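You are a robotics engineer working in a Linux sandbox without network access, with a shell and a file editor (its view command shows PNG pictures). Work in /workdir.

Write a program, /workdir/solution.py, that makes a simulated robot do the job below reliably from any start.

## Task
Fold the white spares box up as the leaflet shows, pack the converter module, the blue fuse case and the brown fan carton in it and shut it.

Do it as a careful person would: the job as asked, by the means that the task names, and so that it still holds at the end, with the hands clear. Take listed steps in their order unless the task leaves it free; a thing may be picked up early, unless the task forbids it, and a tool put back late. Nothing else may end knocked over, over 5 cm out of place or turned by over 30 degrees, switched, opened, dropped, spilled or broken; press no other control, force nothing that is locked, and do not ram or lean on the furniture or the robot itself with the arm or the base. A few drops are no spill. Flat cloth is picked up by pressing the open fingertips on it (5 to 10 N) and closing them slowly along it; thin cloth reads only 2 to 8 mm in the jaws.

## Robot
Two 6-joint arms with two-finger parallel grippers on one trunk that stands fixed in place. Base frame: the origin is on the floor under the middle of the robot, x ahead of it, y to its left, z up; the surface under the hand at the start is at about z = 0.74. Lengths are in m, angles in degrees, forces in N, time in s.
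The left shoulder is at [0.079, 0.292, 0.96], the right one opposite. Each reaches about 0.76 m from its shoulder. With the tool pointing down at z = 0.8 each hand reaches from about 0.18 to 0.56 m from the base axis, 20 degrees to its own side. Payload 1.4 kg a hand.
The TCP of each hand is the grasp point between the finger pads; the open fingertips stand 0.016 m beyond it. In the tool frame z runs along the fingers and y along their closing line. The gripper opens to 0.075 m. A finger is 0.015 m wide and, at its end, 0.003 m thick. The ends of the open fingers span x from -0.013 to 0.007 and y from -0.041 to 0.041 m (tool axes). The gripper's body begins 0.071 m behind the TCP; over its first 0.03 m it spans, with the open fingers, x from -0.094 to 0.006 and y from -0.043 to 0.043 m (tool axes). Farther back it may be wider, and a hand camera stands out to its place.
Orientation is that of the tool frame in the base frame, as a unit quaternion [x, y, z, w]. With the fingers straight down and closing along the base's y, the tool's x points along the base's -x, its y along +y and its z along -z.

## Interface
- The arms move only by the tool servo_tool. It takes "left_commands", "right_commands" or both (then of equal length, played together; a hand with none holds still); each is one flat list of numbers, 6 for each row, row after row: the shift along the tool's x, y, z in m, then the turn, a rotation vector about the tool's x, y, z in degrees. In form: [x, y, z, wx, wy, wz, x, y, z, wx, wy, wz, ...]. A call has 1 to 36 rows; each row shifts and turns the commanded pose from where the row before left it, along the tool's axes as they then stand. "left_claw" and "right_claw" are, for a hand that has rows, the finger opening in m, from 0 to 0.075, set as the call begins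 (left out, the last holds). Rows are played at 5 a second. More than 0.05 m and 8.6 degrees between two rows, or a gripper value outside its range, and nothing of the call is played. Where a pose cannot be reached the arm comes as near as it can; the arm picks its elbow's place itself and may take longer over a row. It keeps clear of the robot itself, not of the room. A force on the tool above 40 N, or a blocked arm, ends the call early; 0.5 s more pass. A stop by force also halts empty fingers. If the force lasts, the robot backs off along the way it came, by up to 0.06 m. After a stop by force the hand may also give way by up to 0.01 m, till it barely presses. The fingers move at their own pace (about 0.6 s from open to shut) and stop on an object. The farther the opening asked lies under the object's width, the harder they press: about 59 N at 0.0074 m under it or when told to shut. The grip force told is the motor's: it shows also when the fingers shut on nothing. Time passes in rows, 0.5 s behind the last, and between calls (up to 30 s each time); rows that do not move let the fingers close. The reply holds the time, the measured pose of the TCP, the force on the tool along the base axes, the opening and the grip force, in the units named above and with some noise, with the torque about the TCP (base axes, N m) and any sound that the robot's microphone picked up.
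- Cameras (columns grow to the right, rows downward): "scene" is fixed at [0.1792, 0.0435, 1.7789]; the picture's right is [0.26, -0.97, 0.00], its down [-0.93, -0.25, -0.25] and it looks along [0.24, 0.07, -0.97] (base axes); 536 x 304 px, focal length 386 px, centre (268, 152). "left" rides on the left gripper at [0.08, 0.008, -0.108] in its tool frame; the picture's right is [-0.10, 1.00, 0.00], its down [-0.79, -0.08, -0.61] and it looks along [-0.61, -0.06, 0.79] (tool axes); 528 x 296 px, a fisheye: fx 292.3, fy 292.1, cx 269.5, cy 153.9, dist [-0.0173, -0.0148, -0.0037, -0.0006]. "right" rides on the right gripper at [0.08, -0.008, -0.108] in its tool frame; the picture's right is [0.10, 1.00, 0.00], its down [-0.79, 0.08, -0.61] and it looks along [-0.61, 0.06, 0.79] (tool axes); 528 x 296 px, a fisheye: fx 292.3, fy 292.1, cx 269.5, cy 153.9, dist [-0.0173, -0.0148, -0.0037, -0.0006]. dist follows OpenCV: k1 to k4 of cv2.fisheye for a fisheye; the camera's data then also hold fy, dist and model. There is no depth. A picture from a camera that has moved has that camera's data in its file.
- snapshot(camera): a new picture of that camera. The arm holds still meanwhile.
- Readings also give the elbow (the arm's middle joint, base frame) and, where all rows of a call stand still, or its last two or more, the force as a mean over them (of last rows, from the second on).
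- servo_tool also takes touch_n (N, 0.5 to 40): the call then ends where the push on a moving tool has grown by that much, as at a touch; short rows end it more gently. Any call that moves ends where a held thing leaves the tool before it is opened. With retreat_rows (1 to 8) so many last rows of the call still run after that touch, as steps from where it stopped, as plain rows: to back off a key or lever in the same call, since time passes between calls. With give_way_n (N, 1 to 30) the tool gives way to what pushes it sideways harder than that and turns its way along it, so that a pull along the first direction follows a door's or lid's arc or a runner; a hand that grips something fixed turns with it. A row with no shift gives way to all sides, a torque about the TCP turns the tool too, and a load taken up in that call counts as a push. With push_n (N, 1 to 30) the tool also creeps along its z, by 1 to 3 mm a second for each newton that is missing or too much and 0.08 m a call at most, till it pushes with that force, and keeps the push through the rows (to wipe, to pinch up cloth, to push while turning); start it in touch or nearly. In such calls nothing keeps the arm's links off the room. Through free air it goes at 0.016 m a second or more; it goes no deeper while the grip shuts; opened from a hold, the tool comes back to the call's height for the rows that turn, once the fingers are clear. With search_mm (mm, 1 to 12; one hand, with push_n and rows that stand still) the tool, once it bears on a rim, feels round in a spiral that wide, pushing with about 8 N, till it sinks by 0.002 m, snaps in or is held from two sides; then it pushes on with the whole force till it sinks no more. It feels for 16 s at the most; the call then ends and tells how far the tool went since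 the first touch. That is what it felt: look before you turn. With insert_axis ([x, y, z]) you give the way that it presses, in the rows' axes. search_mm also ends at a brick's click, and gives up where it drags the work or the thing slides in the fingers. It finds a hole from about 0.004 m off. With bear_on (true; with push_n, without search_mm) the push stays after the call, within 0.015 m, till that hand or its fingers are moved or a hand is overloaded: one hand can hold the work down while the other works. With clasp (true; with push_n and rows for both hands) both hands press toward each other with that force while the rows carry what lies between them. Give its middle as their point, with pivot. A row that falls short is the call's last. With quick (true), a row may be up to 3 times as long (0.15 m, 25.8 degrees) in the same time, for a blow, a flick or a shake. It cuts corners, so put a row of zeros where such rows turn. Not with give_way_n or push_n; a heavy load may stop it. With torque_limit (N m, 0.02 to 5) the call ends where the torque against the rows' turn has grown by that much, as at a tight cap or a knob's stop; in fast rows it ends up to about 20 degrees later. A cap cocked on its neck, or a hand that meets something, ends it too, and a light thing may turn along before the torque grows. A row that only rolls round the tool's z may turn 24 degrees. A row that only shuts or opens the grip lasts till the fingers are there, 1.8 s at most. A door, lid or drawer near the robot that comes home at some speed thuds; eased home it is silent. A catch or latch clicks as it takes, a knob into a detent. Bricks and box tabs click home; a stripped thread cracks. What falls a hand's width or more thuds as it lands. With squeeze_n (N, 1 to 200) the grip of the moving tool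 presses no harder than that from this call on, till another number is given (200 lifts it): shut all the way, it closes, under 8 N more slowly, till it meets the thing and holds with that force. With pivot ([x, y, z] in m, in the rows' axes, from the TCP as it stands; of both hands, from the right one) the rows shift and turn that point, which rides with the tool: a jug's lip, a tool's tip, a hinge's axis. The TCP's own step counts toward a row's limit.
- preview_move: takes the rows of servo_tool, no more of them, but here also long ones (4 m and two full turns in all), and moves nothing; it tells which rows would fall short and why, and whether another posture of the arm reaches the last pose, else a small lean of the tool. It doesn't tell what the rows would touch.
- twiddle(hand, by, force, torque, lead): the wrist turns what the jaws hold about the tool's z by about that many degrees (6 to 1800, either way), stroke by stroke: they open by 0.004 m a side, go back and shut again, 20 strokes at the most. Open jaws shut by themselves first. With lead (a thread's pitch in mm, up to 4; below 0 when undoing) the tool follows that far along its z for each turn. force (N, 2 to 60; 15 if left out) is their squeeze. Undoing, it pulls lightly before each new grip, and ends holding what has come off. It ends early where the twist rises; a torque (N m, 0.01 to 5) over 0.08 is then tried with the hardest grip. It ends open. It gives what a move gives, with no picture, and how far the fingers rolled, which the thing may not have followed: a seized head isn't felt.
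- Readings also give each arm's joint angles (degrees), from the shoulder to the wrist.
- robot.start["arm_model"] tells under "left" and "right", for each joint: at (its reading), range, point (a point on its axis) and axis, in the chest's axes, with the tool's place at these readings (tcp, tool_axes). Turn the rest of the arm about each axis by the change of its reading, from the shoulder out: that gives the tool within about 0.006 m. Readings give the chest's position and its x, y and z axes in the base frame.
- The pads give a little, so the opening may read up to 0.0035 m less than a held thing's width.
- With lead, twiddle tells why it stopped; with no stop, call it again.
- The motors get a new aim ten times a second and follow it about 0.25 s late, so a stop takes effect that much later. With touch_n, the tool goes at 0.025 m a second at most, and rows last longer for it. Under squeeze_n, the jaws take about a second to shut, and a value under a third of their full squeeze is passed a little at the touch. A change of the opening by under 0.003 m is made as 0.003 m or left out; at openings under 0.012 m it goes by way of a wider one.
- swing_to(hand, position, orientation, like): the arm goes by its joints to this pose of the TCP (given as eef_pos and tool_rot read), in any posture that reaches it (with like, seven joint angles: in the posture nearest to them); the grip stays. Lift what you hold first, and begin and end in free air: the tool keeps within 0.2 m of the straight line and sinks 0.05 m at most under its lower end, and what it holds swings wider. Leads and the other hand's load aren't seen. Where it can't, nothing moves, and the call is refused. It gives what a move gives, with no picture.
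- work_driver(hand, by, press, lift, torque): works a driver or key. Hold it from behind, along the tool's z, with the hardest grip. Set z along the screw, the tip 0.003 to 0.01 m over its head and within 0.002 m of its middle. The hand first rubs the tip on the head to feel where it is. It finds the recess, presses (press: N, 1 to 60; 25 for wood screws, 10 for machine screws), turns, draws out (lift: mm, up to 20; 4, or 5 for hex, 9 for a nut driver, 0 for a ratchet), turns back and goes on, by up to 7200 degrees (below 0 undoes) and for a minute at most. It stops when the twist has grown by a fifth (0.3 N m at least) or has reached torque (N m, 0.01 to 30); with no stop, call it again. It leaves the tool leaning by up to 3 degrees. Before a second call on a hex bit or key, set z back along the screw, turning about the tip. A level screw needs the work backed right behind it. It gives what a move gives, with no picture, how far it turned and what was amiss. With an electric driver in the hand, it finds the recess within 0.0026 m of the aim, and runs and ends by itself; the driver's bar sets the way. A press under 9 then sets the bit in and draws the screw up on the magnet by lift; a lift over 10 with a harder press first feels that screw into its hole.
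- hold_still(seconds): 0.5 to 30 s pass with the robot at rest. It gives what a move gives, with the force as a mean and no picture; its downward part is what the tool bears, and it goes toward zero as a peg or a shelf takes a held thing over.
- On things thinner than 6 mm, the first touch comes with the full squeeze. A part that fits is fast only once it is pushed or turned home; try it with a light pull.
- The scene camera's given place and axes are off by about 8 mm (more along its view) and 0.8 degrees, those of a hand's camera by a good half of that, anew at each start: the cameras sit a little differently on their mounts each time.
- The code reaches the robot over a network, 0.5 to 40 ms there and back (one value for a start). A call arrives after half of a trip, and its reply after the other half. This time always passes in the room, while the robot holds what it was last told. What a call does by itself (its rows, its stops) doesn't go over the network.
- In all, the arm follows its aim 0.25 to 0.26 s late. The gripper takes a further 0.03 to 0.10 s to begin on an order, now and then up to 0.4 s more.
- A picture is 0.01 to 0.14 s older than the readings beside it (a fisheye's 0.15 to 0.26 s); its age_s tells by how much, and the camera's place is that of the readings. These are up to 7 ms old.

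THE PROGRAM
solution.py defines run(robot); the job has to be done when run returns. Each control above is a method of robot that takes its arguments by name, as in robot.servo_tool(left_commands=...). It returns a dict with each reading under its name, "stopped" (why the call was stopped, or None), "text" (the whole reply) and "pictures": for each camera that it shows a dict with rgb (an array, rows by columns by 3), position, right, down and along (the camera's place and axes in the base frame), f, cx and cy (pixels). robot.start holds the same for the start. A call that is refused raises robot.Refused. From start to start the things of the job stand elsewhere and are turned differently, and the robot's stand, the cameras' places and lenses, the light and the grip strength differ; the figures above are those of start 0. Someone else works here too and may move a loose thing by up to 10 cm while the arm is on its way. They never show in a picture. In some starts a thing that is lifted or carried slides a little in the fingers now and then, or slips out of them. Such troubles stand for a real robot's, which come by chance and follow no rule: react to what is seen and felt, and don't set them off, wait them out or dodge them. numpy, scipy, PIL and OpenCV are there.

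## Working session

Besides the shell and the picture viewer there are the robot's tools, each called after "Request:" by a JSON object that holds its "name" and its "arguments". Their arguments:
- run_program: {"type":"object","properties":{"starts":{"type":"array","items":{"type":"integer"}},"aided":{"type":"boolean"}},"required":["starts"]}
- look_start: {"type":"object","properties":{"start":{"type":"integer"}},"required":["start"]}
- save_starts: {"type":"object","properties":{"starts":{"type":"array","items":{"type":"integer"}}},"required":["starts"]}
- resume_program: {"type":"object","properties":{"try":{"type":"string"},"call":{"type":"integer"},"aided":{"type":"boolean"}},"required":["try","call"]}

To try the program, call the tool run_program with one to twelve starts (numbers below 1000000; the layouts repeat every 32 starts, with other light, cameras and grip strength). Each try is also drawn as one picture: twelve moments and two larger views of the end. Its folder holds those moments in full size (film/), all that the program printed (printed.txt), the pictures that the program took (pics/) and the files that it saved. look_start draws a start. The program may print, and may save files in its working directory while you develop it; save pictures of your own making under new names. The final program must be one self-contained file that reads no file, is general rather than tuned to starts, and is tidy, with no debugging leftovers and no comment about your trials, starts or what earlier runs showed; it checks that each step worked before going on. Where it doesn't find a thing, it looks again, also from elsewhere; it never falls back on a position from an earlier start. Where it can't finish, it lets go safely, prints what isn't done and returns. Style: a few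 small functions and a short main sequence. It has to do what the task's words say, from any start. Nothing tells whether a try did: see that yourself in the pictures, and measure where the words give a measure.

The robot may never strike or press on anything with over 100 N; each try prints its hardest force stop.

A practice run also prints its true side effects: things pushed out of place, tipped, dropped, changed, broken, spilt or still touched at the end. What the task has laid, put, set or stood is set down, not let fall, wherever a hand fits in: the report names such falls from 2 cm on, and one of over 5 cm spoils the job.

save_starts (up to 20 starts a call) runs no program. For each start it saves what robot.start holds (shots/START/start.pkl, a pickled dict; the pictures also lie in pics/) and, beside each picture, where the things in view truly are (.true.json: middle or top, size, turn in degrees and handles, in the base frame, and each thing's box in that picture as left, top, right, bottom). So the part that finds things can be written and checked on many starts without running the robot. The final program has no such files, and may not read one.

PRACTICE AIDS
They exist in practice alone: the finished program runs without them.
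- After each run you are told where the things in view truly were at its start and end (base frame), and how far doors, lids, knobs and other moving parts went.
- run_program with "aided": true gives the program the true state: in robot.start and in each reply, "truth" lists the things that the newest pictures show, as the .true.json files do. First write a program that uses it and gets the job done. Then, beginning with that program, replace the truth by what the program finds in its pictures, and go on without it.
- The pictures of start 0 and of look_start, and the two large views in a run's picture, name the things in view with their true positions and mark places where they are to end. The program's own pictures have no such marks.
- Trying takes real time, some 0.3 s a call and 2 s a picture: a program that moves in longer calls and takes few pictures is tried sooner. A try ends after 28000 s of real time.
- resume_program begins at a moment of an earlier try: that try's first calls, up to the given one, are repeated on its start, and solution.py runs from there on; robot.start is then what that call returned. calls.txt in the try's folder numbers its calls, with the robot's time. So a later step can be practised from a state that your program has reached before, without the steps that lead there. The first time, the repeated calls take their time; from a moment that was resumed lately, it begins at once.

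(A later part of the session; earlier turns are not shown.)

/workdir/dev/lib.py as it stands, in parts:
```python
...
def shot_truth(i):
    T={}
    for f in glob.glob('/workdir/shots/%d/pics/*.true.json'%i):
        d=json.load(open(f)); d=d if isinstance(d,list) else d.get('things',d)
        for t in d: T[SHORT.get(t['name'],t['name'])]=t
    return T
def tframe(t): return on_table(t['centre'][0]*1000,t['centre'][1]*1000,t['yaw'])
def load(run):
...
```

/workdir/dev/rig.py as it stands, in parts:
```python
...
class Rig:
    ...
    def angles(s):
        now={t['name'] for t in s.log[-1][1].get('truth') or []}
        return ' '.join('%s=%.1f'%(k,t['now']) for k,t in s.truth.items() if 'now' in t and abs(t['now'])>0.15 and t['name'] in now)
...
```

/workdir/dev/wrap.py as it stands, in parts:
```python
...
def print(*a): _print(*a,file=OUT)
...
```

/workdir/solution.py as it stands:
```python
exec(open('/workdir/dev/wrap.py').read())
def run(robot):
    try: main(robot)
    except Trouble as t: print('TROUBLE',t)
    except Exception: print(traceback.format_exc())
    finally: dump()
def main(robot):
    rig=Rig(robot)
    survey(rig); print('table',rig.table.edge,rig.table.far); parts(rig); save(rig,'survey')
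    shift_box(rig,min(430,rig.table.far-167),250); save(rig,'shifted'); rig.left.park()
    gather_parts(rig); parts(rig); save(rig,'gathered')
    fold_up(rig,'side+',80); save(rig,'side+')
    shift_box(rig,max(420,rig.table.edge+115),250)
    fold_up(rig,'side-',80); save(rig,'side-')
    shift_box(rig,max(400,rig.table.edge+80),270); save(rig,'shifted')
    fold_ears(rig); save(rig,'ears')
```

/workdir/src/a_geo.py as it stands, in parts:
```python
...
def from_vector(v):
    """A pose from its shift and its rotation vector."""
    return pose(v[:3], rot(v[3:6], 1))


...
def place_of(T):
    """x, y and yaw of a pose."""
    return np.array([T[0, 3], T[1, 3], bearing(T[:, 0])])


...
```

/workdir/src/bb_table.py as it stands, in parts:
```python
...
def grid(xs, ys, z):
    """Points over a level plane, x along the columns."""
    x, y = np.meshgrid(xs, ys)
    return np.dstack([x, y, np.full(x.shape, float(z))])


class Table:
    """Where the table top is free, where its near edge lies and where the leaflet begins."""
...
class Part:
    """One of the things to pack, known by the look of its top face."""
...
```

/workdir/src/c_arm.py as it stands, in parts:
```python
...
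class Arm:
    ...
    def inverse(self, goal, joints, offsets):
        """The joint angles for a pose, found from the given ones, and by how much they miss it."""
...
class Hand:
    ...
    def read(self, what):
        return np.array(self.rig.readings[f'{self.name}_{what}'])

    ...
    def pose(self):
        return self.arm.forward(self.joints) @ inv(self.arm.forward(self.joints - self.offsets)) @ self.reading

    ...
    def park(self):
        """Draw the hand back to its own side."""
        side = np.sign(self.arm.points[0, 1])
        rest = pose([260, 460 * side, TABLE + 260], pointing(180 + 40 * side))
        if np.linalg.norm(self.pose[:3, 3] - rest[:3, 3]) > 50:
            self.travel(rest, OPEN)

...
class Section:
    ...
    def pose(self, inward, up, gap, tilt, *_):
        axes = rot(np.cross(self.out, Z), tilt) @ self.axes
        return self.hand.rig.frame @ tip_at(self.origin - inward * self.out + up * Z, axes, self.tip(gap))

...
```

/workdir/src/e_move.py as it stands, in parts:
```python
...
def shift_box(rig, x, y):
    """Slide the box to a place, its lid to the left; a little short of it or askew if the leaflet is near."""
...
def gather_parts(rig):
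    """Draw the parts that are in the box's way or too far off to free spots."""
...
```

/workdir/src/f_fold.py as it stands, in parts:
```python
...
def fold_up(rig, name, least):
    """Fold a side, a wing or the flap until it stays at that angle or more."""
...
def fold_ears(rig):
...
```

Request:
{"name": "run_program", "arguments": {"starts": [0,6,10,18,22,28], "aided": true}}

```text
start 0: the program ran to its end; ended at 62 s after 29 calls; force stops 0; side effects: none; picture: runs/079_start0/film.png
truly, at the start (base frame, m): white spares box middle [0.415, 0.133, 0.741], turned -5.0 degrees; converter module middle [0.571, -0.081, 0.749], turned -130.0 degrees; white spares box inside top [0.415, 0.135, 0.743], turned -5.0 degrees; blue fuse case middle [0.406, -0.308, 0.749], turned -120.0 degrees; brown fan carton middle [0.434, -0.145, 0.749], turned 18.0 degrees; white spares box left side middle [0.287, 0.144, 0.741], turned to 0.0 degrees (shut 90.0, open 0.0); white spares box back wall middle [0.424, 0.241, 0.741], turned to -0.0 degrees (shut 90.0, open 0.0); white spares box left back ear middle [0.297, 0.251, 0.741], turned to 0.0 degrees (shut 90.0, open 0.0); white spares box front wall middle [0.406, 0.025, 0.741], turned to -0.0 degrees (shut 90.0, open 0.0); white spares box left front ear middle [0.278, 0.037, 0.741], turned to -0.0 degrees (shut 90.0, open 0.0); white spares box wall top middle [0.403, -0.005, 0.741], turned to -0.0 degrees (shut 90.0, open 0.0); white spares box right side middle [0.543, 0.122, 0.741], turned to 0.0 degrees (shut 90.0, open 0.0); white spares box lid middle [0.433, 0.344, 0.741], turned to 0.0 degrees (shut 90.0, open 0.0); white spares box left lid wing middle [0.317, 0.357, 0.741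], turned to 0.0 degrees (shut 90.0, open 0.0); white spares box right back ear middle [0.552, 0.229, 0.741], turned to 0.0 degrees (shut 90.0, open 0.0); white spares box inner wall middle [0.4, -0.034, 0.741], turned to -0.0 degrees (shut 90.0, open 0.0)
truly, at the end (base frame, m): white spares box middle [0.415, 0.133, 0.741], turned -5.0 degrees; converter module middle [0.571, -0.081, 0.749], turned -130.0 degrees; white spares box inside top [0.415, 0.135, 0.743], turned -5.0 degrees; blue fuse case middle [0.406, -0.308, 0.749], turned -120.0 degrees; brown fan carton middle [0.434, -0.145, 0.749], turned 18.0 degrees; white spares box left lid wing middle [0.317, 0.357, 0.741], turned to 0.0 degrees (shut 90.0, open 0.0); white spares box lid flap middle [0.442, 0.442, 0.741], turned to 0.0 degrees (shut 90.0, open 0.0); white spares box lid middle [0.433, 0.344, 0.741], turned to 0.0 degrees (shut 90.0, open 0.0); white spares box left back ear middle [0.297, 0.251, 0.741], turned to 0.0 degrees (shut 90.0, open 0.0); white spares box back wall middle [0.424, 0.241, 0.741], turned to -0.0 degrees (shut 90.0, open 0.0); white spares box right lid wing middle [0.551, 0.337, 0.741], turned to 0.0 degrees (shut 90.0, open 0.0); white spares box left side middle [0.287, 0.144, 0.741], turned to 0.0 degrees (shut 90.0, open 0.0); white spares box right back ear middle [0.552, 0.229, 0.741], turned to 0.0 degrees (shut 90.0, open 0.0)
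truly, parts that move: white spares box left side turns from 90 (shut) to 0 (open) degrees: 0 at the start, 0 to 0 on the way, 0 at the end; white spares box back wall turns from 90 (shut) to 0 (open) degrees: -0 at the start, -0 to -0 on the way, -0 at the end; white spares box left back ear turns from 90 (shut) to 0 (open) degrees: 0 at the start, 0 to 0 on the way, 0 at the end; white spares box front wall turns from 90 (shut) to 0 (open) degrees: -0 at the start, -0 to -0 on the way, -0 at the end; white spares box left front ear turns from 90 (shut) to 0 (open) degrees: -0 at the start, -0 to -0 on the way, -0 at the end; white spares box wall top turns from 90 (shut) to 0 (open) degrees: -0 at the start, -0 to -0 on the way, -0 at the end; white spares box right side turns from 90 (shut) to 0 (open) degrees: 0 at the start, 0 to 0 on the way, 0 at the end; white spares box lid turns from 90 (shut) to 0 (open) degrees: 0 at the start, 0 to 0 on the way, 0 at the end

start 6: the program ran to its end; ended at 62 s after 29 calls; force stops 0; side effects: none; picture: runs/079_start6/film.png
truly, at the start (base frame, m): white spares box middle [0.381, 0.34, 0.741], turned -29.0 degrees; converter module middle [0.519, -0.032, 0.749], turned -93.0 degrees; white spares box inside top [0.382, 0.342, 0.743], turned -29.0 degrees; blue fuse case middle [0.361, -0.171, 0.749], turned -147.0 degrees; brown fan carton middle [0.375, -0.019, 0.749], turned -35.0 degrees; white spares box front wall middle [0.329, 0.245, 0.741], turned to -0.0 degrees (shut 90.0, open 0.0); white spares box wall top middle [0.315, 0.219, 0.741], turned to -0.0 degrees (shut 90.0, open 0.0); white spares box inner wall middle [0.301, 0.193, 0.741], turned to -0.0 degrees (shut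 90.0, open 0.0); white spares box left front ear middle [0.217, 0.307, 0.741], turned to -0.0 degrees (shut 90.0, open 0.0); white spares box right front ear middle [0.442, 0.185, 0.741], turned to -0.0 degrees (shut 90.0, open 0.0); white spares box left side middle [0.269, 0.402, 0.741], turned to 0.0 degrees (shut 90.0, open 0.0); white spares box right side middle [0.494, 0.279, 0.741], turned to 0.0 degrees (shut 90.0, open 0.0); white spares box back wall middle [0.433, 0.435, 0.741], turned to -0.0 degrees (shut 90.0, open 0.0); white spares box left back ear middle [0.32, 0.496, 0.741], turned to 0.0 degrees (shut 90.0, open 0.0); white spares box right back ear middle [0.545, 0.374, 0.741], turned to 0.0 degrees (shut 90.0, open 0.0); leaflet middle [0.684, 0.256, 0.873], turned -101.0 degrees
truly, at the end (base frame, m): white spares box middle [0.381, 0.34, 0.741], turned -29.0 degrees; converter module middle [0.519, -0.032, 0.749], turned -93.0 degrees; white spares box inside top [0.382, 0.342, 0.743], turned -29.0 degrees; blue fuse case middle [0.361, -0.171, 0.749], turned -147.0 degrees; brown fan carton middle [0.375, -0.019, 0.749], turned -35.0 degrees; white spares box left side middle [0.269, 0.402, 0.741], turned to 0.0 degrees (shut 90.0, open 0.0); white spares box left back ear middle [0.32, 0.496, 0.741], turned to 0.0 degrees (shut 90.0, open 0.0); white spares box back wall middle [0.433, 0.435, 0.741], turned to -0.0 degrees (shut 90.0, open 0.0); white spares box left front ear middle [0.217, 0.307, 0.741], turned to -0.0 degrees (shut 90.0, open 0.0); white spares box left lid wing middle [0.381, 0.585, 0.741], turned to 0.0 degrees (shut 90.0, open 0.0); white spares box lid middle [0.482, 0.526, 0.741], turned to 0.0 degrees (shut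 90.0, open 0.0); white spares box front wall middle [0.329, 0.245, 0.741], turned to -0.0 degrees (shut 90.0, open 0.0); white spares box wall top middle [0.315, 0.219, 0.741], turned to -0.0 degrees (shut 90.0, open 0.0); white spares box inner wall middle [0.301, 0.193, 0.741], turned to -0.0 degrees (shut 90.0, open 0.0); white spares box right side middle [0.494, 0.279, 0.741], turned to 0.0 degrees (shut 90.0, open 0.0); white spares box right back ear middle [0.545, 0.374, 0.741], turned to 0.0 degrees (shut 90.0, open 0.0)
truly, parts that move: white spares box front wall turns from 90 (shut) to 0 (open) degrees: -0 at the start, -0 to -0 on the way, -0 at the end; white spares box wall top turns from 90 (shut) to 0 (open) degrees: -0 at the start, -0 to -0 on the way, -0 at the end; white spares box inner wall turns from 90 (shut) to 0 (open) degrees: -0 at the start, -0 to -0 on the way, -0 at the end; white spares box left front ear turns from 90 (shut) to 0 (open) degrees: -0 at the start, -0 to -0 on the way, -0 at the end; white spares box right front ear turns from 90 (shut) to 0 (open) degrees: -0 at the start, -0 to -0 on the way, -0 at the end; white spares box left side turns from 90 (shut) to 0 (open) degrees: 0 at the start, 0 to 0 on the way, 0 at the end; white spares box right side turns from 90 (shut) to 0 (open) degrees: 0 at the start, 0 to 0 on the way, 0 at the end; white spares box back wall turns from 90 (shut) to 0 (open) degrees: -0 at the start, -0 to -0 on the way, -0 at the end

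start 10: the program ran to its end; ended at 63 s after 29 calls; force stops 0; side effects: none; picture: runs/079_start10/film.png
truly, at the start (base frame, m): white spares box middle [0.458, 0.269, 0.741], turned -3.0 degrees; converter module middle [0.35, -0.024, 0.749], turned 77.0 degrees; white spares box inside top [0.458, 0.271, 0.743], turned -3.0 degrees; blue fuse case middle [0.577, 0.02, 0.749], turned -158.0 degrees; brown fan carton middle [0.517, -0.099, 0.749], turned -151.0 degrees; white spares box left front ear middle [0.324, 0.169, 0.741], turned to -0.0 degrees (shut 90.0, open 0.0); white spares box left side middle [0.33, 0.276, 0.741], turned to 0.0 degrees (shut 90.0, open 0.0); white spares box front wall middle [0.452, 0.161, 0.741], turned to -0.0 degrees (shut 90.0, open 0.0); white spares box wall top middle [0.45, 0.131, 0.741], turned to -0.0 degrees (shut 90.0, open 0.0); white spares box left back ear middle [0.336, 0.384, 0.741], turned to 0.0 degrees (shut 90.0, open 0.0); white spares box inner wall middle [0.448, 0.102, 0.741], turned to -0.0 degrees (shut 90.0, open 0.0); white spares box back wall middle [0.464, 0.377, 0.741], turned to -0.0 degrees (shut 90.0, open 0.0); white spares box right front ear middle [0.579, 0.154, 0.741], turned to -0.0 degrees (shut 90.0, open 0.0); white spares box right side middle [0.586, 0.262, 0.741], turned to 0.0 degrees (shut 90.0, open 0.0); white spares box left lid wing middle [0.353, 0.49, 0.741], turned to 0.0 degrees (shut 90.0, open 0.0); white spares box lid middle [0.47, 0.48, 0.741], turned to 0.0 degrees (shut 90.0, open 0.0)
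truly, at the end (base frame, m): white spares box middle [0.458, 0.269, 0.741], turned -3.0 degrees; converter module middle [0.35, -0.024, 0.749], turned 77.0 degrees; white spares box inside top [0.458, 0.271, 0.743], turned -3.0 degrees; blue fuse case middle [0.577, 0.02, 0.749], turned -158.0 degrees; brown fan carton middle [0.517, -0.099, 0.749], turned -151.0 degrees; white spares box left lid wing middle [0.353, 0.49, 0.741], turned to 0.0 degrees (shut 90.0, open 0.0); white spares box left back ear middle [0.336, 0.384, 0.741], turned to 0.0 degrees (shut 90.0, open 0.0); white spares box left side middle [0.33, 0.276, 0.741], turned to 0.0 degrees (shut 90.0, open 0.0); white spares box lid middle [0.47, 0.48, 0.741], turned to 0.0 degrees (shut 90.0, open 0.0); white spares box back wall middle [0.464, 0.377, 0.741], turned to -0.0 degrees (shut 90.0, open 0.0); white spares box lid flap middle [0.475, 0.578, 0.741], turned to 0.0 degrees (shut 90.0, open 0.0); white spares box left front ear middle [0.324, 0.169, 0.741], turned to -0.0 degrees (shut 90.0, open 0.0); white spares box right lid wing middle [0.587, 0.477, 0.741], turned to 0.0 degrees (shut 90.0, open 0.0); white spares box right back ear middle [0.592, 0.369, 0.741], turned to 0.0 degrees (shut 90.0, open 0.0); white spares box front wall middle [0.452, 0.161, 0.741], turned to -0.0 degrees (shut 90.0, open 0.0); white spares box right side middle [0.586, 0.262, 0.741], turned to 0.0 degrees (shut 90.0, open 0.0)
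truly, parts that move: white spares box left front ear turns from 90 (shut) to 0 (open) degrees: -0 at the start, -0 to -0 on the way, -0 at the end; white spares box left side turns from 90 (shut) to 0 (open) degrees: 0 at the start, 0 to 0 on the way, 0 at the end; white spares box front wall turns from 90 (shut) to 0 (open) degrees: -0 at the start, -0 to -0 on the way, -0 at the end; white spares box wall top turns from 90 (shut) to 0 (open) degrees: -0 at the start, -0 to -0 on the way, -0 at the end; white spares box left back ear turns from 90 (shut) to 0 (open) degrees: 0 at the start, 0 to 0 on the way, 0 at the end; white spares box inner wall turns from 90 (shut) to 0 (open) degrees: -0 at the start, -0 to -0 on the way, -0 at the end; white spares box back wall turns from 90 (shut) to 0 (open) degrees: -0 at the start, -0 to -0 on the way, -0 at the end; white spares box right front ear turns from 90 (shut) to 0 (open) degrees: -0 at the start, -0 to -0 on the way, -0 at the end

start 18: the program ran to its end; ended at 62 s after 29 calls; force stops 0; side effects: none; picture: runs/079_start18/film.png
truly, at the start (base frame, m): white spares box middle [0.455, 0.14, 0.741], turned -30.0 degrees; converter module middle [0.678, 0.03, 0.749], turned -93.0 degrees; white spares box inside top [0.456, 0.141, 0.743], turned -30.0 degrees; blue fuse case middle [0.359, -0.141, 0.749], turned -110.0 degrees; brown fan carton middle [0.497, -0.165, 0.749], turned 82.0 degrees; white spares box inner wall middle [0.371, -0.005, 0.741], turned to -0.0 degrees (shut 90.0, open 0.0); white spares box left front ear middle [0.291, 0.111, 0.741], turned to -0.0 degrees (shut 90.0, open 0.0); white spares box left side middle [0.344, 0.204, 0.741], turned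 to 0.0 degrees (shut 90.0, open 0.0); white spares box wall top middle [0.386, 0.02, 0.741], turned to -0.0 degrees (shut 90.0, open 0.0); white spares box front wall middle [0.401, 0.046, 0.741], turned to -0.0 degrees (shut 90.0, open 0.0); white spares box left back ear middle [0.398, 0.297, 0.741], turned to 0.0 degrees (shut 90.0, open 0.0); white spares box right front ear middle [0.512, -0.017, 0.741], turned to -0.0 degrees (shut 90.0, open 0.0); white spares box back wall middle [0.509, 0.234, 0.741], turned to -0.0 degrees (shut 90.0, open 0.0); white spares box left lid wing middle [0.461, 0.384, 0.741], turned to 0.0 degrees (shut 90.0, open 0.0); white spares box right side middle [0.566, 0.076, 0.741], turned to 0.0 degrees (shut 90.0, open 0.0); white spares box lid middle [0.561, 0.323, 0.741], turned to 0.0 degrees (shut 90.0, open 0.0)
truly, at the end (base frame, m): white spares box middle [0.455, 0.14, 0.741], turned -30.0 degrees; converter module middle [0.678, 0.03, 0.749], turned -93.0 degrees; white spares box inside top [0.456, 0.141, 0.743], turned -30.0 degrees; blue fuse case middle [0.359, -0.141, 0.749], turned -110.0 degrees; brown fan carton middle [0.497, -0.165, 0.749], turned 82.0 degrees; white spares box left lid wing middle [0.461, 0.384, 0.741], turned to 0.0 degrees (shut 90.0, open 0.0); white spares box left back ear middle [0.398, 0.297, 0.741], turned to 0.0 degrees (shut 90.0, open 0.0); white spares box left side middle [0.344, 0.204, 0.741], turned to 0.0 degrees (shut 90.0, open 0.0); white spares box lid middle [0.561, 0.323, 0.741], turned to 0.0 degrees (shut 90.0, open 0.0); white spares box back wall middle [0.509, 0.234, 0.741], turned to -0.0 degrees (shut 90.0, open 0.0); white spares box lid flap middle [0.61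, 0.408, 0.741], turned to 0.0 degrees (shut 90.0, open 0.0); white spares box left front ear middle [0.291, 0.111, 0.741], turned to -0.0 degrees (shut 90.0, open 0.0)
truly, parts that move: white spares box inner wall turns from 90 (shut) to 0 (open) degrees: -0 at the start, -0 to -0 on the way, -0 at the end; white spares box left front ear turns from 90 (shut) to 0 (open) degrees: -0 at the start, -0 to -0 on the way, -0 at the end; white spares box left side turns from 90 (shut) to 0 (open) degrees: 0 at the start, 0 to 0 on the way, 0 at the end; white spares box wall top turns from 90 (shut) to 0 (open) degrees: -0 at the start, -0 to -0 on the way, -0 at the end; white spares box front wall turns from 90 (shut) to 0 (open) degrees: -0 at the start, -0 to -0 on the way, -0 at the end; white spares box left back ear turns from 90 (shut) to 0 (open) degrees: 0 at the start, 0 to 0 on the way, 0 at the end; white spares box right front ear turns from 90 (shut) to 0 (open) degrees: -0 at the start, -0 to -0 on the way, -0 at the end; white spares box back wall turns from 90 (shut) to 0 (open) degrees: -0 at the start, -0 to -0 on the way, -0 at the end

start 22: the program ran to its end; ended at 56 s after 28 calls; force stops 0; side effects: none; picture: runs/079_start22/film.png
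truly, at the start (base frame, m): white spares box middle [0.504, 0.164, 0.741], turned -172.0 degrees; converter module middle [0.584, -0.33, 0.749], turned -4.0 degrees; white spares box inside top [0.504, 0.163, 0.743], turned -172.0 degrees; blue fuse case middle [0.383, -0.219, 0.749], turned 83.0 degrees; brown fan carton middle [0.595, -0.24, 0.749], turned 97.0 degrees; white spares box right back ear middle [0.391, 0.041, 0.741], turned to 0.0 degrees (shut 90.0, open 0.0); white spares box right side middle [0.377, 0.147, 0.741], turned to 0.0 degrees (shut 90.0, open 0.0); white spares box right lid wing middle [0.415, -0.064, 0.741], turned to 0.0 degrees (shut 90.0, open 0.0); white spares box right front ear middle [0.363, 0.254, 0.741], turned to -0.0 degrees (shut 90.0, open 0.0); white spares box back wall middle [0.518, 0.057, 0.741], turned to -0.0 degrees (shut 90.0, open 0.0); white spares box lid middle [0.531, -0.045, 0.741], turned to 0.0 degrees (shut 90.0, open 0.0); white spares box front wall middle [0.489, 0.272, 0.741], turned to -0.0 degrees (shut 90.0, open 0.0); white spares box lid flap middle [0.544, -0.143, 0.741], turned to 0.0 degrees (shut 90.0, open 0.0); white spares box wall top middle [0.486, 0.301, 0.741], turned to -0.0 degrees (shut 90.0, open 0.0); white spares box inner wall middle [0.482, 0.33, 0.741], turned to -0.0 degrees (shut 90.0, open 0.0); white spares box left back ear middle [0.645, 0.074, 0.741], turned to 0.0 degrees (shut 90.0, open 0.0)
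truly, at the end (base frame, m): white spares box middle [0.504, 0.164, 0.741], turned -172.0 degrees; converter module middle [0.584, -0.33, 0.749], turned -4.0 degrees; white spares box inside top [0.504, 0.163, 0.743], turned -172.0 degrees; blue fuse case middle [0.383, -0.219, 0.749], turned 83.0 degrees; brown fan carton middle [0.595, -0.24, 0.749], turned 97.0 degrees; white spares box right front ear middle [0.363, 0.254, 0.741], turned to -0.0 degrees (shut 90.0, open 0.0); white spares box inner wall middle [0.482, 0.33, 0.741], turned to -0.0 degrees (shut 90.0, open 0.0); white spares box wall top middle [0.486, 0.301, 0.741], turned to -0.0 degrees (shut 90.0, open 0.0); white spares box front wall middle [0.489, 0.272, 0.741], turned to -0.0 degrees (shut 90.0, open 0.0); white spares box right side middle [0.377, 0.147, 0.741], turned to 0.0 degrees (shut 90.0, open 0.0)
truly, parts that move: white spares box right back ear turns from 90 (shut) to 0 (open) degrees: 0 at the start, 0 to 0 on the way, 0 at the end; white spares box right side turns from 90 (shut) to 0 (open) degrees: 0 at the start, 0 to 0 on the way, 0 at the end; white spares box right lid wing turns from 90 (shut) to 0 (open) degrees: 0 at the start, 0 to 0 on the way, 0 at the end; white spares box right front ear turns from 90 (shut) to 0 (open) degrees: -0 at the start, -0 to -0 on the way, -0 at the end; white spares box back wall turns from 90 (shut) to 0 (open) degrees: -0 at the start, -0 to -0 on the way, -0 at the end; white spares box lid turns from 90 (shut) to 0 (open) degrees: 0 at the start, 0 to 0 on the way, 0 at the end; white spares box front wall turns from 90 (shut) to 0 (open) degrees: -0 at the start, -0 to -0 on the way, -0 at the end; white spares box lid flap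 turns from 90 (shut) to 0 (open) degrees: 0 at the start, 0 to 0 on the way, 0 at the end

start 28: the program ran to its end; ended at 58 s after 29 calls; force stops 0; side effects: none; picture: runs/079_start28/film.png
truly, at the start (base frame, m): white spares box middle [0.388, 0.283, 0.741], turned -4.0 degrees; converter module middle [0.345, -0.077, 0.749], turned 110.0 degrees; white spares box inside top [0.388, 0.285, 0.743], turned -4.0 degrees; blue fuse case middle [0.237, -0.015, 0.749], turned -107.0 degrees; brown fan carton middle [0.449, -0.06, 0.749], turned 58.0 degrees; white spares box front wall middle [0.381, 0.175, 0.741], turned to -0.0 degrees (shut 90.0, open 0.0); white spares box left side middle [0.26, 0.292, 0.741], turned to 0.0 degrees (shut 90.0, open 0.0); white spares box back wall middle [0.395, 0.391, 0.741], turned to -0.0 degrees (shut 90.0, open 0.0); white spares box wall top middle [0.379, 0.145, 0.741], turned to -0.0 degrees (shut 90.0, open 0.0); white spares box left front ear middle [0.253, 0.184, 0.741], turned to -0.0 degrees (shut 90.0, open 0.0); white spares box right side middle [0.516, 0.275, 0.741], turned to 0.0 degrees (shut 90.0, open 0.0); white spares box inner wall middle [0.377, 0.116, 0.741], turned to -0.0 degrees (shut 90.0, open 0.0); white spares box left back ear middle [0.267, 0.399, 0.741], turned to 0.0 degrees (shut 90.0, open 0.0); white spares box right front ear middle [0.509, 0.168, 0.741], turned to -0.0 degrees (shut 90.0, open 0.0); white spares box right back ear middle [0.523, 0.382, 0.741], turned to 0.0 degrees (shut 90.0, open 0.0); white spares box lid middle [0.402, 0.494, 0.741], turned to 0.0 degrees (shut 90.0, open 0.0)
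truly, at the end (base frame, m): white spares box middle [0.388, 0.283, 0.741], turned -4.0 degrees; converter module middle [0.345, -0.077, 0.749], turned 110.0 degrees; white spares box inside top [0.388, 0.285, 0.743], turned -4.0 degrees; blue fuse case middle [0.237, -0.015, 0.749], turned -107.0 degrees; brown fan carton middle [0.449, -0.06, 0.749], turned 58.0 degrees; white spares box left lid wing middle [0.285, 0.505, 0.741], turned to 0.0 degrees (shut 90.0, open 0.0); white spares box left back ear middle [0.267, 0.399, 0.741], turned to 0.0 degrees (shut 90.0, open 0.0); white spares box lid middle [0.402, 0.494, 0.741], turned to 0.0 degrees (shut 90.0, open 0.0); white spares box back wall middle [0.395, 0.391, 0.741], turned to -0.0 degrees (shut 90.0, open 0.0); white spares box left side middle [0.26, 0.292, 0.741], turned to 0.0 degrees (shut 90.0, open 0.0); white spares box lid flap middle [0.408, 0.592, 0.741], turned to 0.0 degrees (shut 90.0, open 0.0); white spares box right lid wing middle [0.519, 0.49, 0.741], turned to 0.0 degrees (shut 90.0, open 0.0); white spares box right back ear middle [0.523, 0.382, 0.741], turned to 0.0 degrees (shut 90.0, open 0.0); white spares box left front ear middle [0.253, 0.184, 0.741], turned to -0.0 degrees (shut 90.0, open 0.0); white spares box front wall middle [0.381, 0.175, 0.741], turned to -0.0 degrees (shut 90.0, open 0.0); white spares box right side middle [0.516, 0.275, 0.741], turned to 0.0 degrees (shut 90.0, open 0.0)
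truly, parts that move: white spares box front wall turns from 90 (shut) to 0 (open) degrees: -0 at the start, -0 to -0 on the way, -0 at the end; white spares box left side turns from 90 (shut) to 0 (open) degrees: 0 at the start, 0 to 0 on the way, 0 at the end; white spares box back wall turns from 90 (shut) to 0 (open) degrees: -0 at the start, -0 to -0 on the way, -0 at the end; white spares box wall top turns from 90 (shut) to 0 (open) degrees: -0 at the start, -0 to -0 on the way, -0 at the end; white spares box left front ear turns from 90 (shut) to 0 (open) degrees: -0 at the start, -0 to -0 on the way, -0 at the end; white spares box right side turns from 90 (shut) to 0 (open) degrees: 0 at the start, 0 to 0 on the way, 0 at the end; white spares box inner wall turns from 90 (shut) to 0 (open) degrees: -0 at the start, -0 to -0 on the way, -0 at the end; white spares box left back ear turns from 90 (shut) to 0 (open) degrees: 0 at the start, 0 to 0 on the way, 0 at the end
```

```bash
cd /workdir; cat runs/079_start0/out.txt; cat > dev/mock.py <<'E'
"""kinematic stand-in for the robot: catches errors and reach problems before a real try"""
exec(open('/workdir/dev/lib.py').read())
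class Mock:
    def __init__(s,i=0):
        s.start=pickle.load(open('/workdir/shots/%d/start.pkl'%i,'rb')); s.r={k:v for k,v in s.start.items() if k!='pictures'}; s.rig=None; s.n=0; s.w=None
    def servo_tool(s,**k):
        s.n+=1; r=dict(s.r); r['stopped']=None
        for h in s.rig.hands:
            rows=k.get(h.name+'_commands')
            if rows is None: continue
            T=h.reading; q=h.joints-h.offsets; r['clock']+=len(rows)/30+.7
            for w in np.reshape(rows,(-1,6)):
                assert np.linalg.norm(w[:3])<.0501 and np.linalg.norm(w[3:])<8.6
                T=T@from_vector(w*[1e3,1e3,1e3,1,1,1]); q,miss=h.arm.inverse(T,q,np.zeros(6))
                if miss>4: print('  mock: out of reach',h.name,np.round(T[:3,3]),np.round(q),round(miss),[f.name for f in __import__('traceback').extract_stack()[-7:-3]]); break
            a=np.array(r[h.name+'_joint angles'],float); a[JOINTS]=q; r[h.name+'_joint angles']=a
            r[h.name+'_eef_pos']=T[:3,3]/1000; r[h.name+'_tool_rot']=Rotation.from_matrix(T[:3,:3]).as_quat()
            if h.name+'_claw' in k: r[h.name+'_finger_gap']=k[h.name+'_claw'] or (s.w or 0)/1000
        s.r=r; return r
    def hold_still(s,seconds): s.r['clock']+=seconds; return s.r
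    def snapshot(s,camera): return dict(pictures=s.start['pictures'])
def mock(i,edge=200,far=650):
    m=Mock(i); rig=m.rig=Rig(m); T=shot_truth(i); rig.frame=tframe(T['box'])
    for p in rig.parts: p.pose=tframe(T[p.name])
    rig.table=Table.__new__(Table); c=grid(Table.XS,Table.YS,0); rig.table.__dict__.update(edge=edge,far=far,top=(c[...,0]>edge)&(c[...,1]>-270))
    def see(picture,creases=(),tilt=1):
        for n,a,b in creases: rig.angles[n]=m.result(n,rig.angles[n])
        return True
    m.result=lambda n,a: 85 if 'ear' in n else 55 if a<50 else 95 if 'wing' in n else 83
    rig.see=see; Part.find=lambda s,*a: True
    for h in rig.hands: h.park()
    return m,rig
E
cat > /tmp/t.py <<'E'
exec(open('/workdir/dev/mock.py').read())
_s=slide_box
def slide_box(rig,goal): print('slide',np.round(place_of(rig.frame)),np.round(goal)); _s(rig,goal)
_d=drag
def drag(rig,p,spot): print('drag',p.name,p.pose[:2,3],spot[:2]); _d(rig,p,spot)
for i,e,f in((6,170,550),(18,265,750),(22,300,720),(28,170,560)):
    t=time.time(); m,rig=mock(i,e,f); print('==',i)
    try:
        shift_box(rig,min(430,rig.table.far-167),250); rig.left.park(); gather_parts(rig)
        fold_up(rig,'side+',80)
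        shift_box(rig,max(420,rig.table.edge+115),250)
        fold_up(rig,'side-',80)
        shift_box(rig,max(400,rig.table.edge+80),270); fold_ears(rig)
    except Trouble as x: print('TROUBLE',x)
    print(m.n,m.r['clock'],time.time()-t)
E
python3 /tmp/t.py
```

```text
table 215.0 595.0
converter [548. -88.  48.]/[ 571.  -81. -130.] blue [ 383. -314.   59.]/[ 406. -308. -120.] brown [ 411. -153.   17.]/[ 434. -145.   18.]
Traceback (most recent call last):
  File "solution.py", line 3, in run
    try: main(robot)
         ~~~~^^^^^^^
  File "solution.py", line 9, in main
    survey(rig); print('table',rig.table.edge,rig.table.far); parts(rig); save(rig,'survey')
                                                                          ~~~~^^^^^^^^^^^^^^
  File "<string>", line 40, in save
_pickle.PicklingError: Can't pickle <class '<run_path>.Part'>: import of module '<run_path>' failed

== 6
slide [381. 340. -29.] [300. 320. -29.]
slide [284. 324. -29.] [383. 250.  -0.]
drag brown fan carton [375. -19.] [ 460. -125.]
drag converter module [519. -32.] [ 550. -190.]
slide [375. 244.   0.] [412. 250.   8.]
slide [410. 252.   8.] [400. 270.   4.]
slide [392. 274.   4.] [400. 270.   4.]
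156 518.5999999999998 1.758366584777832
== 18
slide [455. 140. -30.] [430. 250.   0.]
slide [422. 256.   0.] [430. 250.   0.]
drag converter module [678.  30.] [ 555. -210.]
slide [427. 248.   0.] [400. 270.  -0.]
slide [391. 273.   0.] [400. 270.   0.]
141 492.0999999999999 1.68998122215271
== 22
slide [ 504.  164. -172.] [ 460.  200. -172.]
slide [ 448.  205. -172.] [ 448.  205. -232.]
slide [438. 204. 128.] [434. 226.  68.]
slide [423. 229.  68.] [429. 248.   8.]
slide [421. 250.   8.] [430. 250.   0.]
drag brown fan carton [ 595. -240.] [ 555. -210.]
slide [428. 250.   0.] [400. 270.  -0.]
slide [390. 273.   0.] [400. 270.   0.]
161 521.4999999999999 1.7877273559570312
== 28
slide [388. 283.  -4.] [393. 250.   0.]
drag converter module [345. -77.] [ 345. -120.]
drag blue fuse case [237. -15.] [ 290. -210.]
drag brown fan carton [449. -60.] [ 455. -120.]
slide [388. 247.   0.] [420. 250.   4.]
slide [418. 252.   4.] [400. 270.  -0.]
slide [391. 274.   0.] [400. 270.   0.]
157 514.6999999999998 1.6136579513549805
```

```bash
cd /workdir; for r in 073 074 075 076; do echo "#### $r"; sed -n '/^def main/,$p' runs/${r}_start0/solution.py | cut -c1-300; done 2>&1; for r in 074 075 076; do cut -c1-150 runs/${r}_start0/printed.txt | tail -22; done
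```

```text
#### 073
def main(g):
    g.snap('scene'); g.B=truebox(g)
    radhold(g,'right',(0,0),0,20,90,F=15); g.snap('scene'); g.B=truebox(g)
    lidup(g); unhold(g,'right',.12); park(g,'right'); g.snap('scene'); g.snap('left'); print(g.angles()); g.save()
#### 074
def main(g):
    g.snap('scene'); g.B=truebox(g)
    R=Tip(g,'right',0,1,-20); L=Tip(g,'left',0,-1,-25)
    way=[(235,115,75,-45),(150,110,75,-45),(100,110,75,-45),(62,100,75,-45),(45,88,75,-45),(36,80,75,-45)]
    print(margin(g.arm['left'],[L.true(*w) for w in [(290,200,75,-40)]+way])[:3],margin(g.arm['right'],[R.true(-86,35,3,45),R.true(-106,92,3,12),R.true(-68,63,3,12)])[:3])
    travel(g,'right',R.true(-110,80,3,45),claw=0); R.go((-95,35,3,45)); R.off=settle(g,'right',R.true(-88,35,3,45),1); R.w=(-85,35,3,45); R.go(R.w); show(R,'stop')
    L.go((150,290,75,0),(290,260,75,-30),(290,170,75,-45),claw=75); L.w=way[0]; L.go(way[0])
    follow(L,*way[1:],ds=20,cb=lambda w:show(L,'push'))
    g.call('hold_still',seconds=10); show(L,'held'); show(R,'stop'); g.snap('scene'); g.snap('right'); g.save()
#### 075
def main(g):
    g.snap('scene'); g.B=truebox(g)
    R=Tip(g,'right',0,1,-20); L=Tip(g,'left',0,-1,-25)
    L.w=(34,80,75,-45); follow(L,(34,77,75,-45),extra=2); show(L,'down')
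    R.go((-130,45,3,40),(-135,88,3,14)); R.w=(-135,88,3,14)
    follow(R,(-110,90,3,14),(-95,82,3,14),(-80,71,3,14),(-68,63,3,14),extra=1,cb=lambda w:show(R,'flap')); g.snap('scene'); g.save()
    follow(L,(34,72,75,-45),(34,67,75,-45),(34,62,75,-45),extra=1,cb=lambda w:show(L,'lid'))
    R.go((-90,66,3,14),(-130,100,3,14)); R.w=(-130,100,3,14); show(R,'away')
    follow(L,(34,56,75,-45),extra=2,cb=lambda w:show(L,'lid')); g.call('hold_still',seconds=30); show(L,'held')
    L.go((50,80,75,-45),(80,150,75,-45)); L.w=(80,150,75,-45); show(L,'free'); g.call('hold_still',seconds=30); g.snap('scene'); g.snap('right'); print(g.angles()); g.save()
#### 076
def main(g):
    g.snap('scene'); g.B=truebox(g)
    R=Tip(g,'right',0,1,-20); L=Tip(g,'left',0,-1,-25)
    R.w=(-68,63,3,14); follow(R,(-56,63,3,14),extra=1); g.call('hold_still',seconds=20); show(R,'bent')
    follow(R,(-80,72,3,14),(-110,90,3,25),(-105,108,3,30)); show(R,'back')
    L.w=(34,77,75,-45); follow(L,(34,75,75,-45),extra=3); show(L,'down')
    follow(R,(-82,93,3,30),(-70,87,3,30),(-61,83,3,30),(-63,72,3,30),(-65,61,3,30),extra=1,cb=lambda w:show(R,'flap')); g.snap('scene'); g.save()
    follow(L,(34,66,75,-45),extra=2,cb=lambda w:show(L,'lid'))
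    R.go((-90,70,3,30),(-130,100,3,20)); R.w=(-130,100,3,20); show(R,'away')
    follow(L,(34,60,75,-45),(34,55,75,-45),extra=2,cb=lambda w:show(L,'lid')); g.call('hold_still',seconds=30); show(L,'held')
    L.go((50,80,75,-45),(80,150,75,-45)); L.w=(80,150,75,-45); show(L,'free'); g.call('hold_still',seconds=30); g.snap('scene'); g.snap('right'); print(g.angles()); g.save()
(np.float64(29.203464694177704), np.float64(0.07353754639572208), np.float64(0.11601241826449585)) (np.float64(54.57313597186133), np.float64(0.056015
818 stop box [426.  72.] -1 [  5 -88  35] F [ 0 -1  0] g0 bw 30 lid 18 fl 44 wL 94 wR 98 t 0
825 push box [426.  72.] -1 [  7 147 113] F [2 1 0] g75 bw 47 lid 27 fl 44 wL 94 wR 98 t 0
828 push box [426.  72.] -2 [  5  97 112] F [ 0  1 -1] g75 bw 67 lid 34 fl 44 wL 94 wR 98 t 0
830 push box [427.  72.] -2 [  5  59 106] F [-1  1  2] g75 bw 86 lid 35 fl 44 wL 94 wR 98 t 0
831 push box [427.  72.] -2 [ 6 41 95] F [0 2 2] g75 bw 90 lid 46 fl 44 wL 94 wR 98 t 0
832 push box [427.  72.] -2 [ 6 33 86] F [1 4 2] g75 bw 90 lid 58 fl 44 wL 94 wR 98 t 0
833 held box [427.  72.] -2 [ 5 33 86] F [1 2 2] g75 bw 90 lid 58 fl 44 wL 94 wR 98 t 0
833 stop box [427.  72.] -2 [  6 -88  35] F [-1 -1  0] g0 bw 90 lid 58 fl 44 wL 94 wR 98 t 0
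#### state 835 
839 down box [427.  72.] -2 [ 5 34 81] F [-2  1  3] g75 bw 90 lid 61 fl 44 wL 94 wR 98 t 0
844 flap box [427.  72.] -2 [   6 -110   92] F [-1 -2  0] g0 bw 90 lid 61 fl 44 wL 94 wR 98 t 0
847 flap box [427.  72.] -2 [  5 -97  84] F [-1 -1 -1] g0 bw 90 lid 61 fl 47 wL 94 wR 98 t 0
850 flap box [427.  72.] -2 [  5 -85  69] F [-1 -2 -1] g0 bw 90 lid 60 fl 74 wL 94 wR 98 t 0
853 flap box [427.  72.] -2 [  4 -68  65] F [-1 -3 -1] g0 bw 90 lid 60 fl 98 wL 94 wR 98 t 0
#### state 854 
856 lid box [427.  71.] -2 [ 5 35 80] F [-1  3  7] g75 bw 90 lid 60 fl 98 wL 94 wR 98 t 0
858 lid box [428.  71.] -2 [ 5 34 79] F [-4  3 10] g75 bw 90 lid 60 fl 98 wL 94 wR 98 t 0
860 lid box [431.  69.] -2 [ 5 35 75] F [-2  3 14] g75 bw 90 lid 64 fl 100 wL 94 wR 98 t 0
861 away box [431.  69.] -2 [   9 -109  110] F [ 2  2 -1] g0 bw 89 lid 74 fl 90 wL 94 wR 98 t 0
864 lid box [431.  69.] -2 [ 5 35 65] F [-4  2 15] g75 bw 90 lid 72 fl 91 wL 94 wR 98 t 0
865 held box [431.  70.] -2 [ 5 38 53] F [ 0  0 12] g75 bw 88 lid 90 fl 24 wL 94 wR 98 t 0
866 free box [399. 117.] -2 [ 5 56 85] F [-1  0  0] g75 bw 82 lid 59 fl 41 wL 94 wR 98 t 0
sL=89.3 bw=81.8 ebL=89.0 fw=89.5 wt=90.7 lid=58.5 wL=93.6 ebR=89.0 iw=88.5 fl=41.2 wR=97.6
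#### state 869 
859 bent box [427.  72.] -2 [  4 -60  62] F [-1 -3 -1] g0 bw 90 lid 60 fl 108 wL 94 wR 98 t 0
868 back box [427.  72.] -2 [   5 -106  110] F [2 1 0] g0 bw 90 lid 60 fl 57 wL 94 wR 98 t 0
872 down box [426.  70.] -2 [ 4 38 76] F [-1  1  2] g75 bw 90 lid 65 fl 57 wL 94 wR 98 t 0
876 flap box [426.  70.] -2 [  7 -83  93] F [ 1 -1  0] g0 bw 90 lid 66 fl 76 wL 94 wR 98 t 0
879 flap box [426.  70.] -2 [  8 -70  88] F [ 0 -2  0] g0 bw 89 lid 68 fl 96 wL 94 wR 98 t 0
881 flap box [427.  70.] -2 [  7 -61  84] F [-1 -4  0] g0 bw 88 lid 70 fl 108 wL 94 wR 98 t 0
884 flap box [427.  72.] -2 [  7 -61  76] F [ 0 -3  1] g0 bw 86 lid 74 fl 108 wL 94 wR 98 t 0
887 flap box [427.  78.] -3 [  7 -70  64] F [ 0 -2  1] g0 bw 86 lid 77 fl 97 wL 94 wR 98 t 0
#### state 888 
891 lid box [429.  77.] -3 [ 4 32 66] F [-4  2  6] g75 bw 86 lid 80 fl 95 wL 94 wR 98 t 0
892 away box [429.  76.] -3 [   3 -129   97] F [-1  0 -1] g0 bw 86 lid 80 fl 93 wL 94 wR 98 t 0
895 lid box [430.  72.] -3 [ 4 34 64] F [0 1 4] g75 bw 87 lid 82 fl 93 wL 94 wR 98 t 0
898 lid box [429.  73.] -3 [ 3 34 55] F [ 1 -1  3] g75 bw 88 lid 91 fl 88 wL 93 wR 97 t 0
899 held box [428.  73.] -3 [ 3 35 54] F [1 0 3] g75 bw 88 lid 92 fl 88 wL 93 wR 97 t 0
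900 free box [424.  78.] -3 [ -3  83 129] F [ 0  0 -1] g75 bw 88 lid 92 fl 87 wL 93 wR 97 t 0
sL=89.3 bw=87.6 ebL=89.5 fw=89.5 efL=89.6 wt=90.7 sR=89.3 lid=92.3 wL=93.3 iw=88.5 fl=87.4
#### state 903 
```

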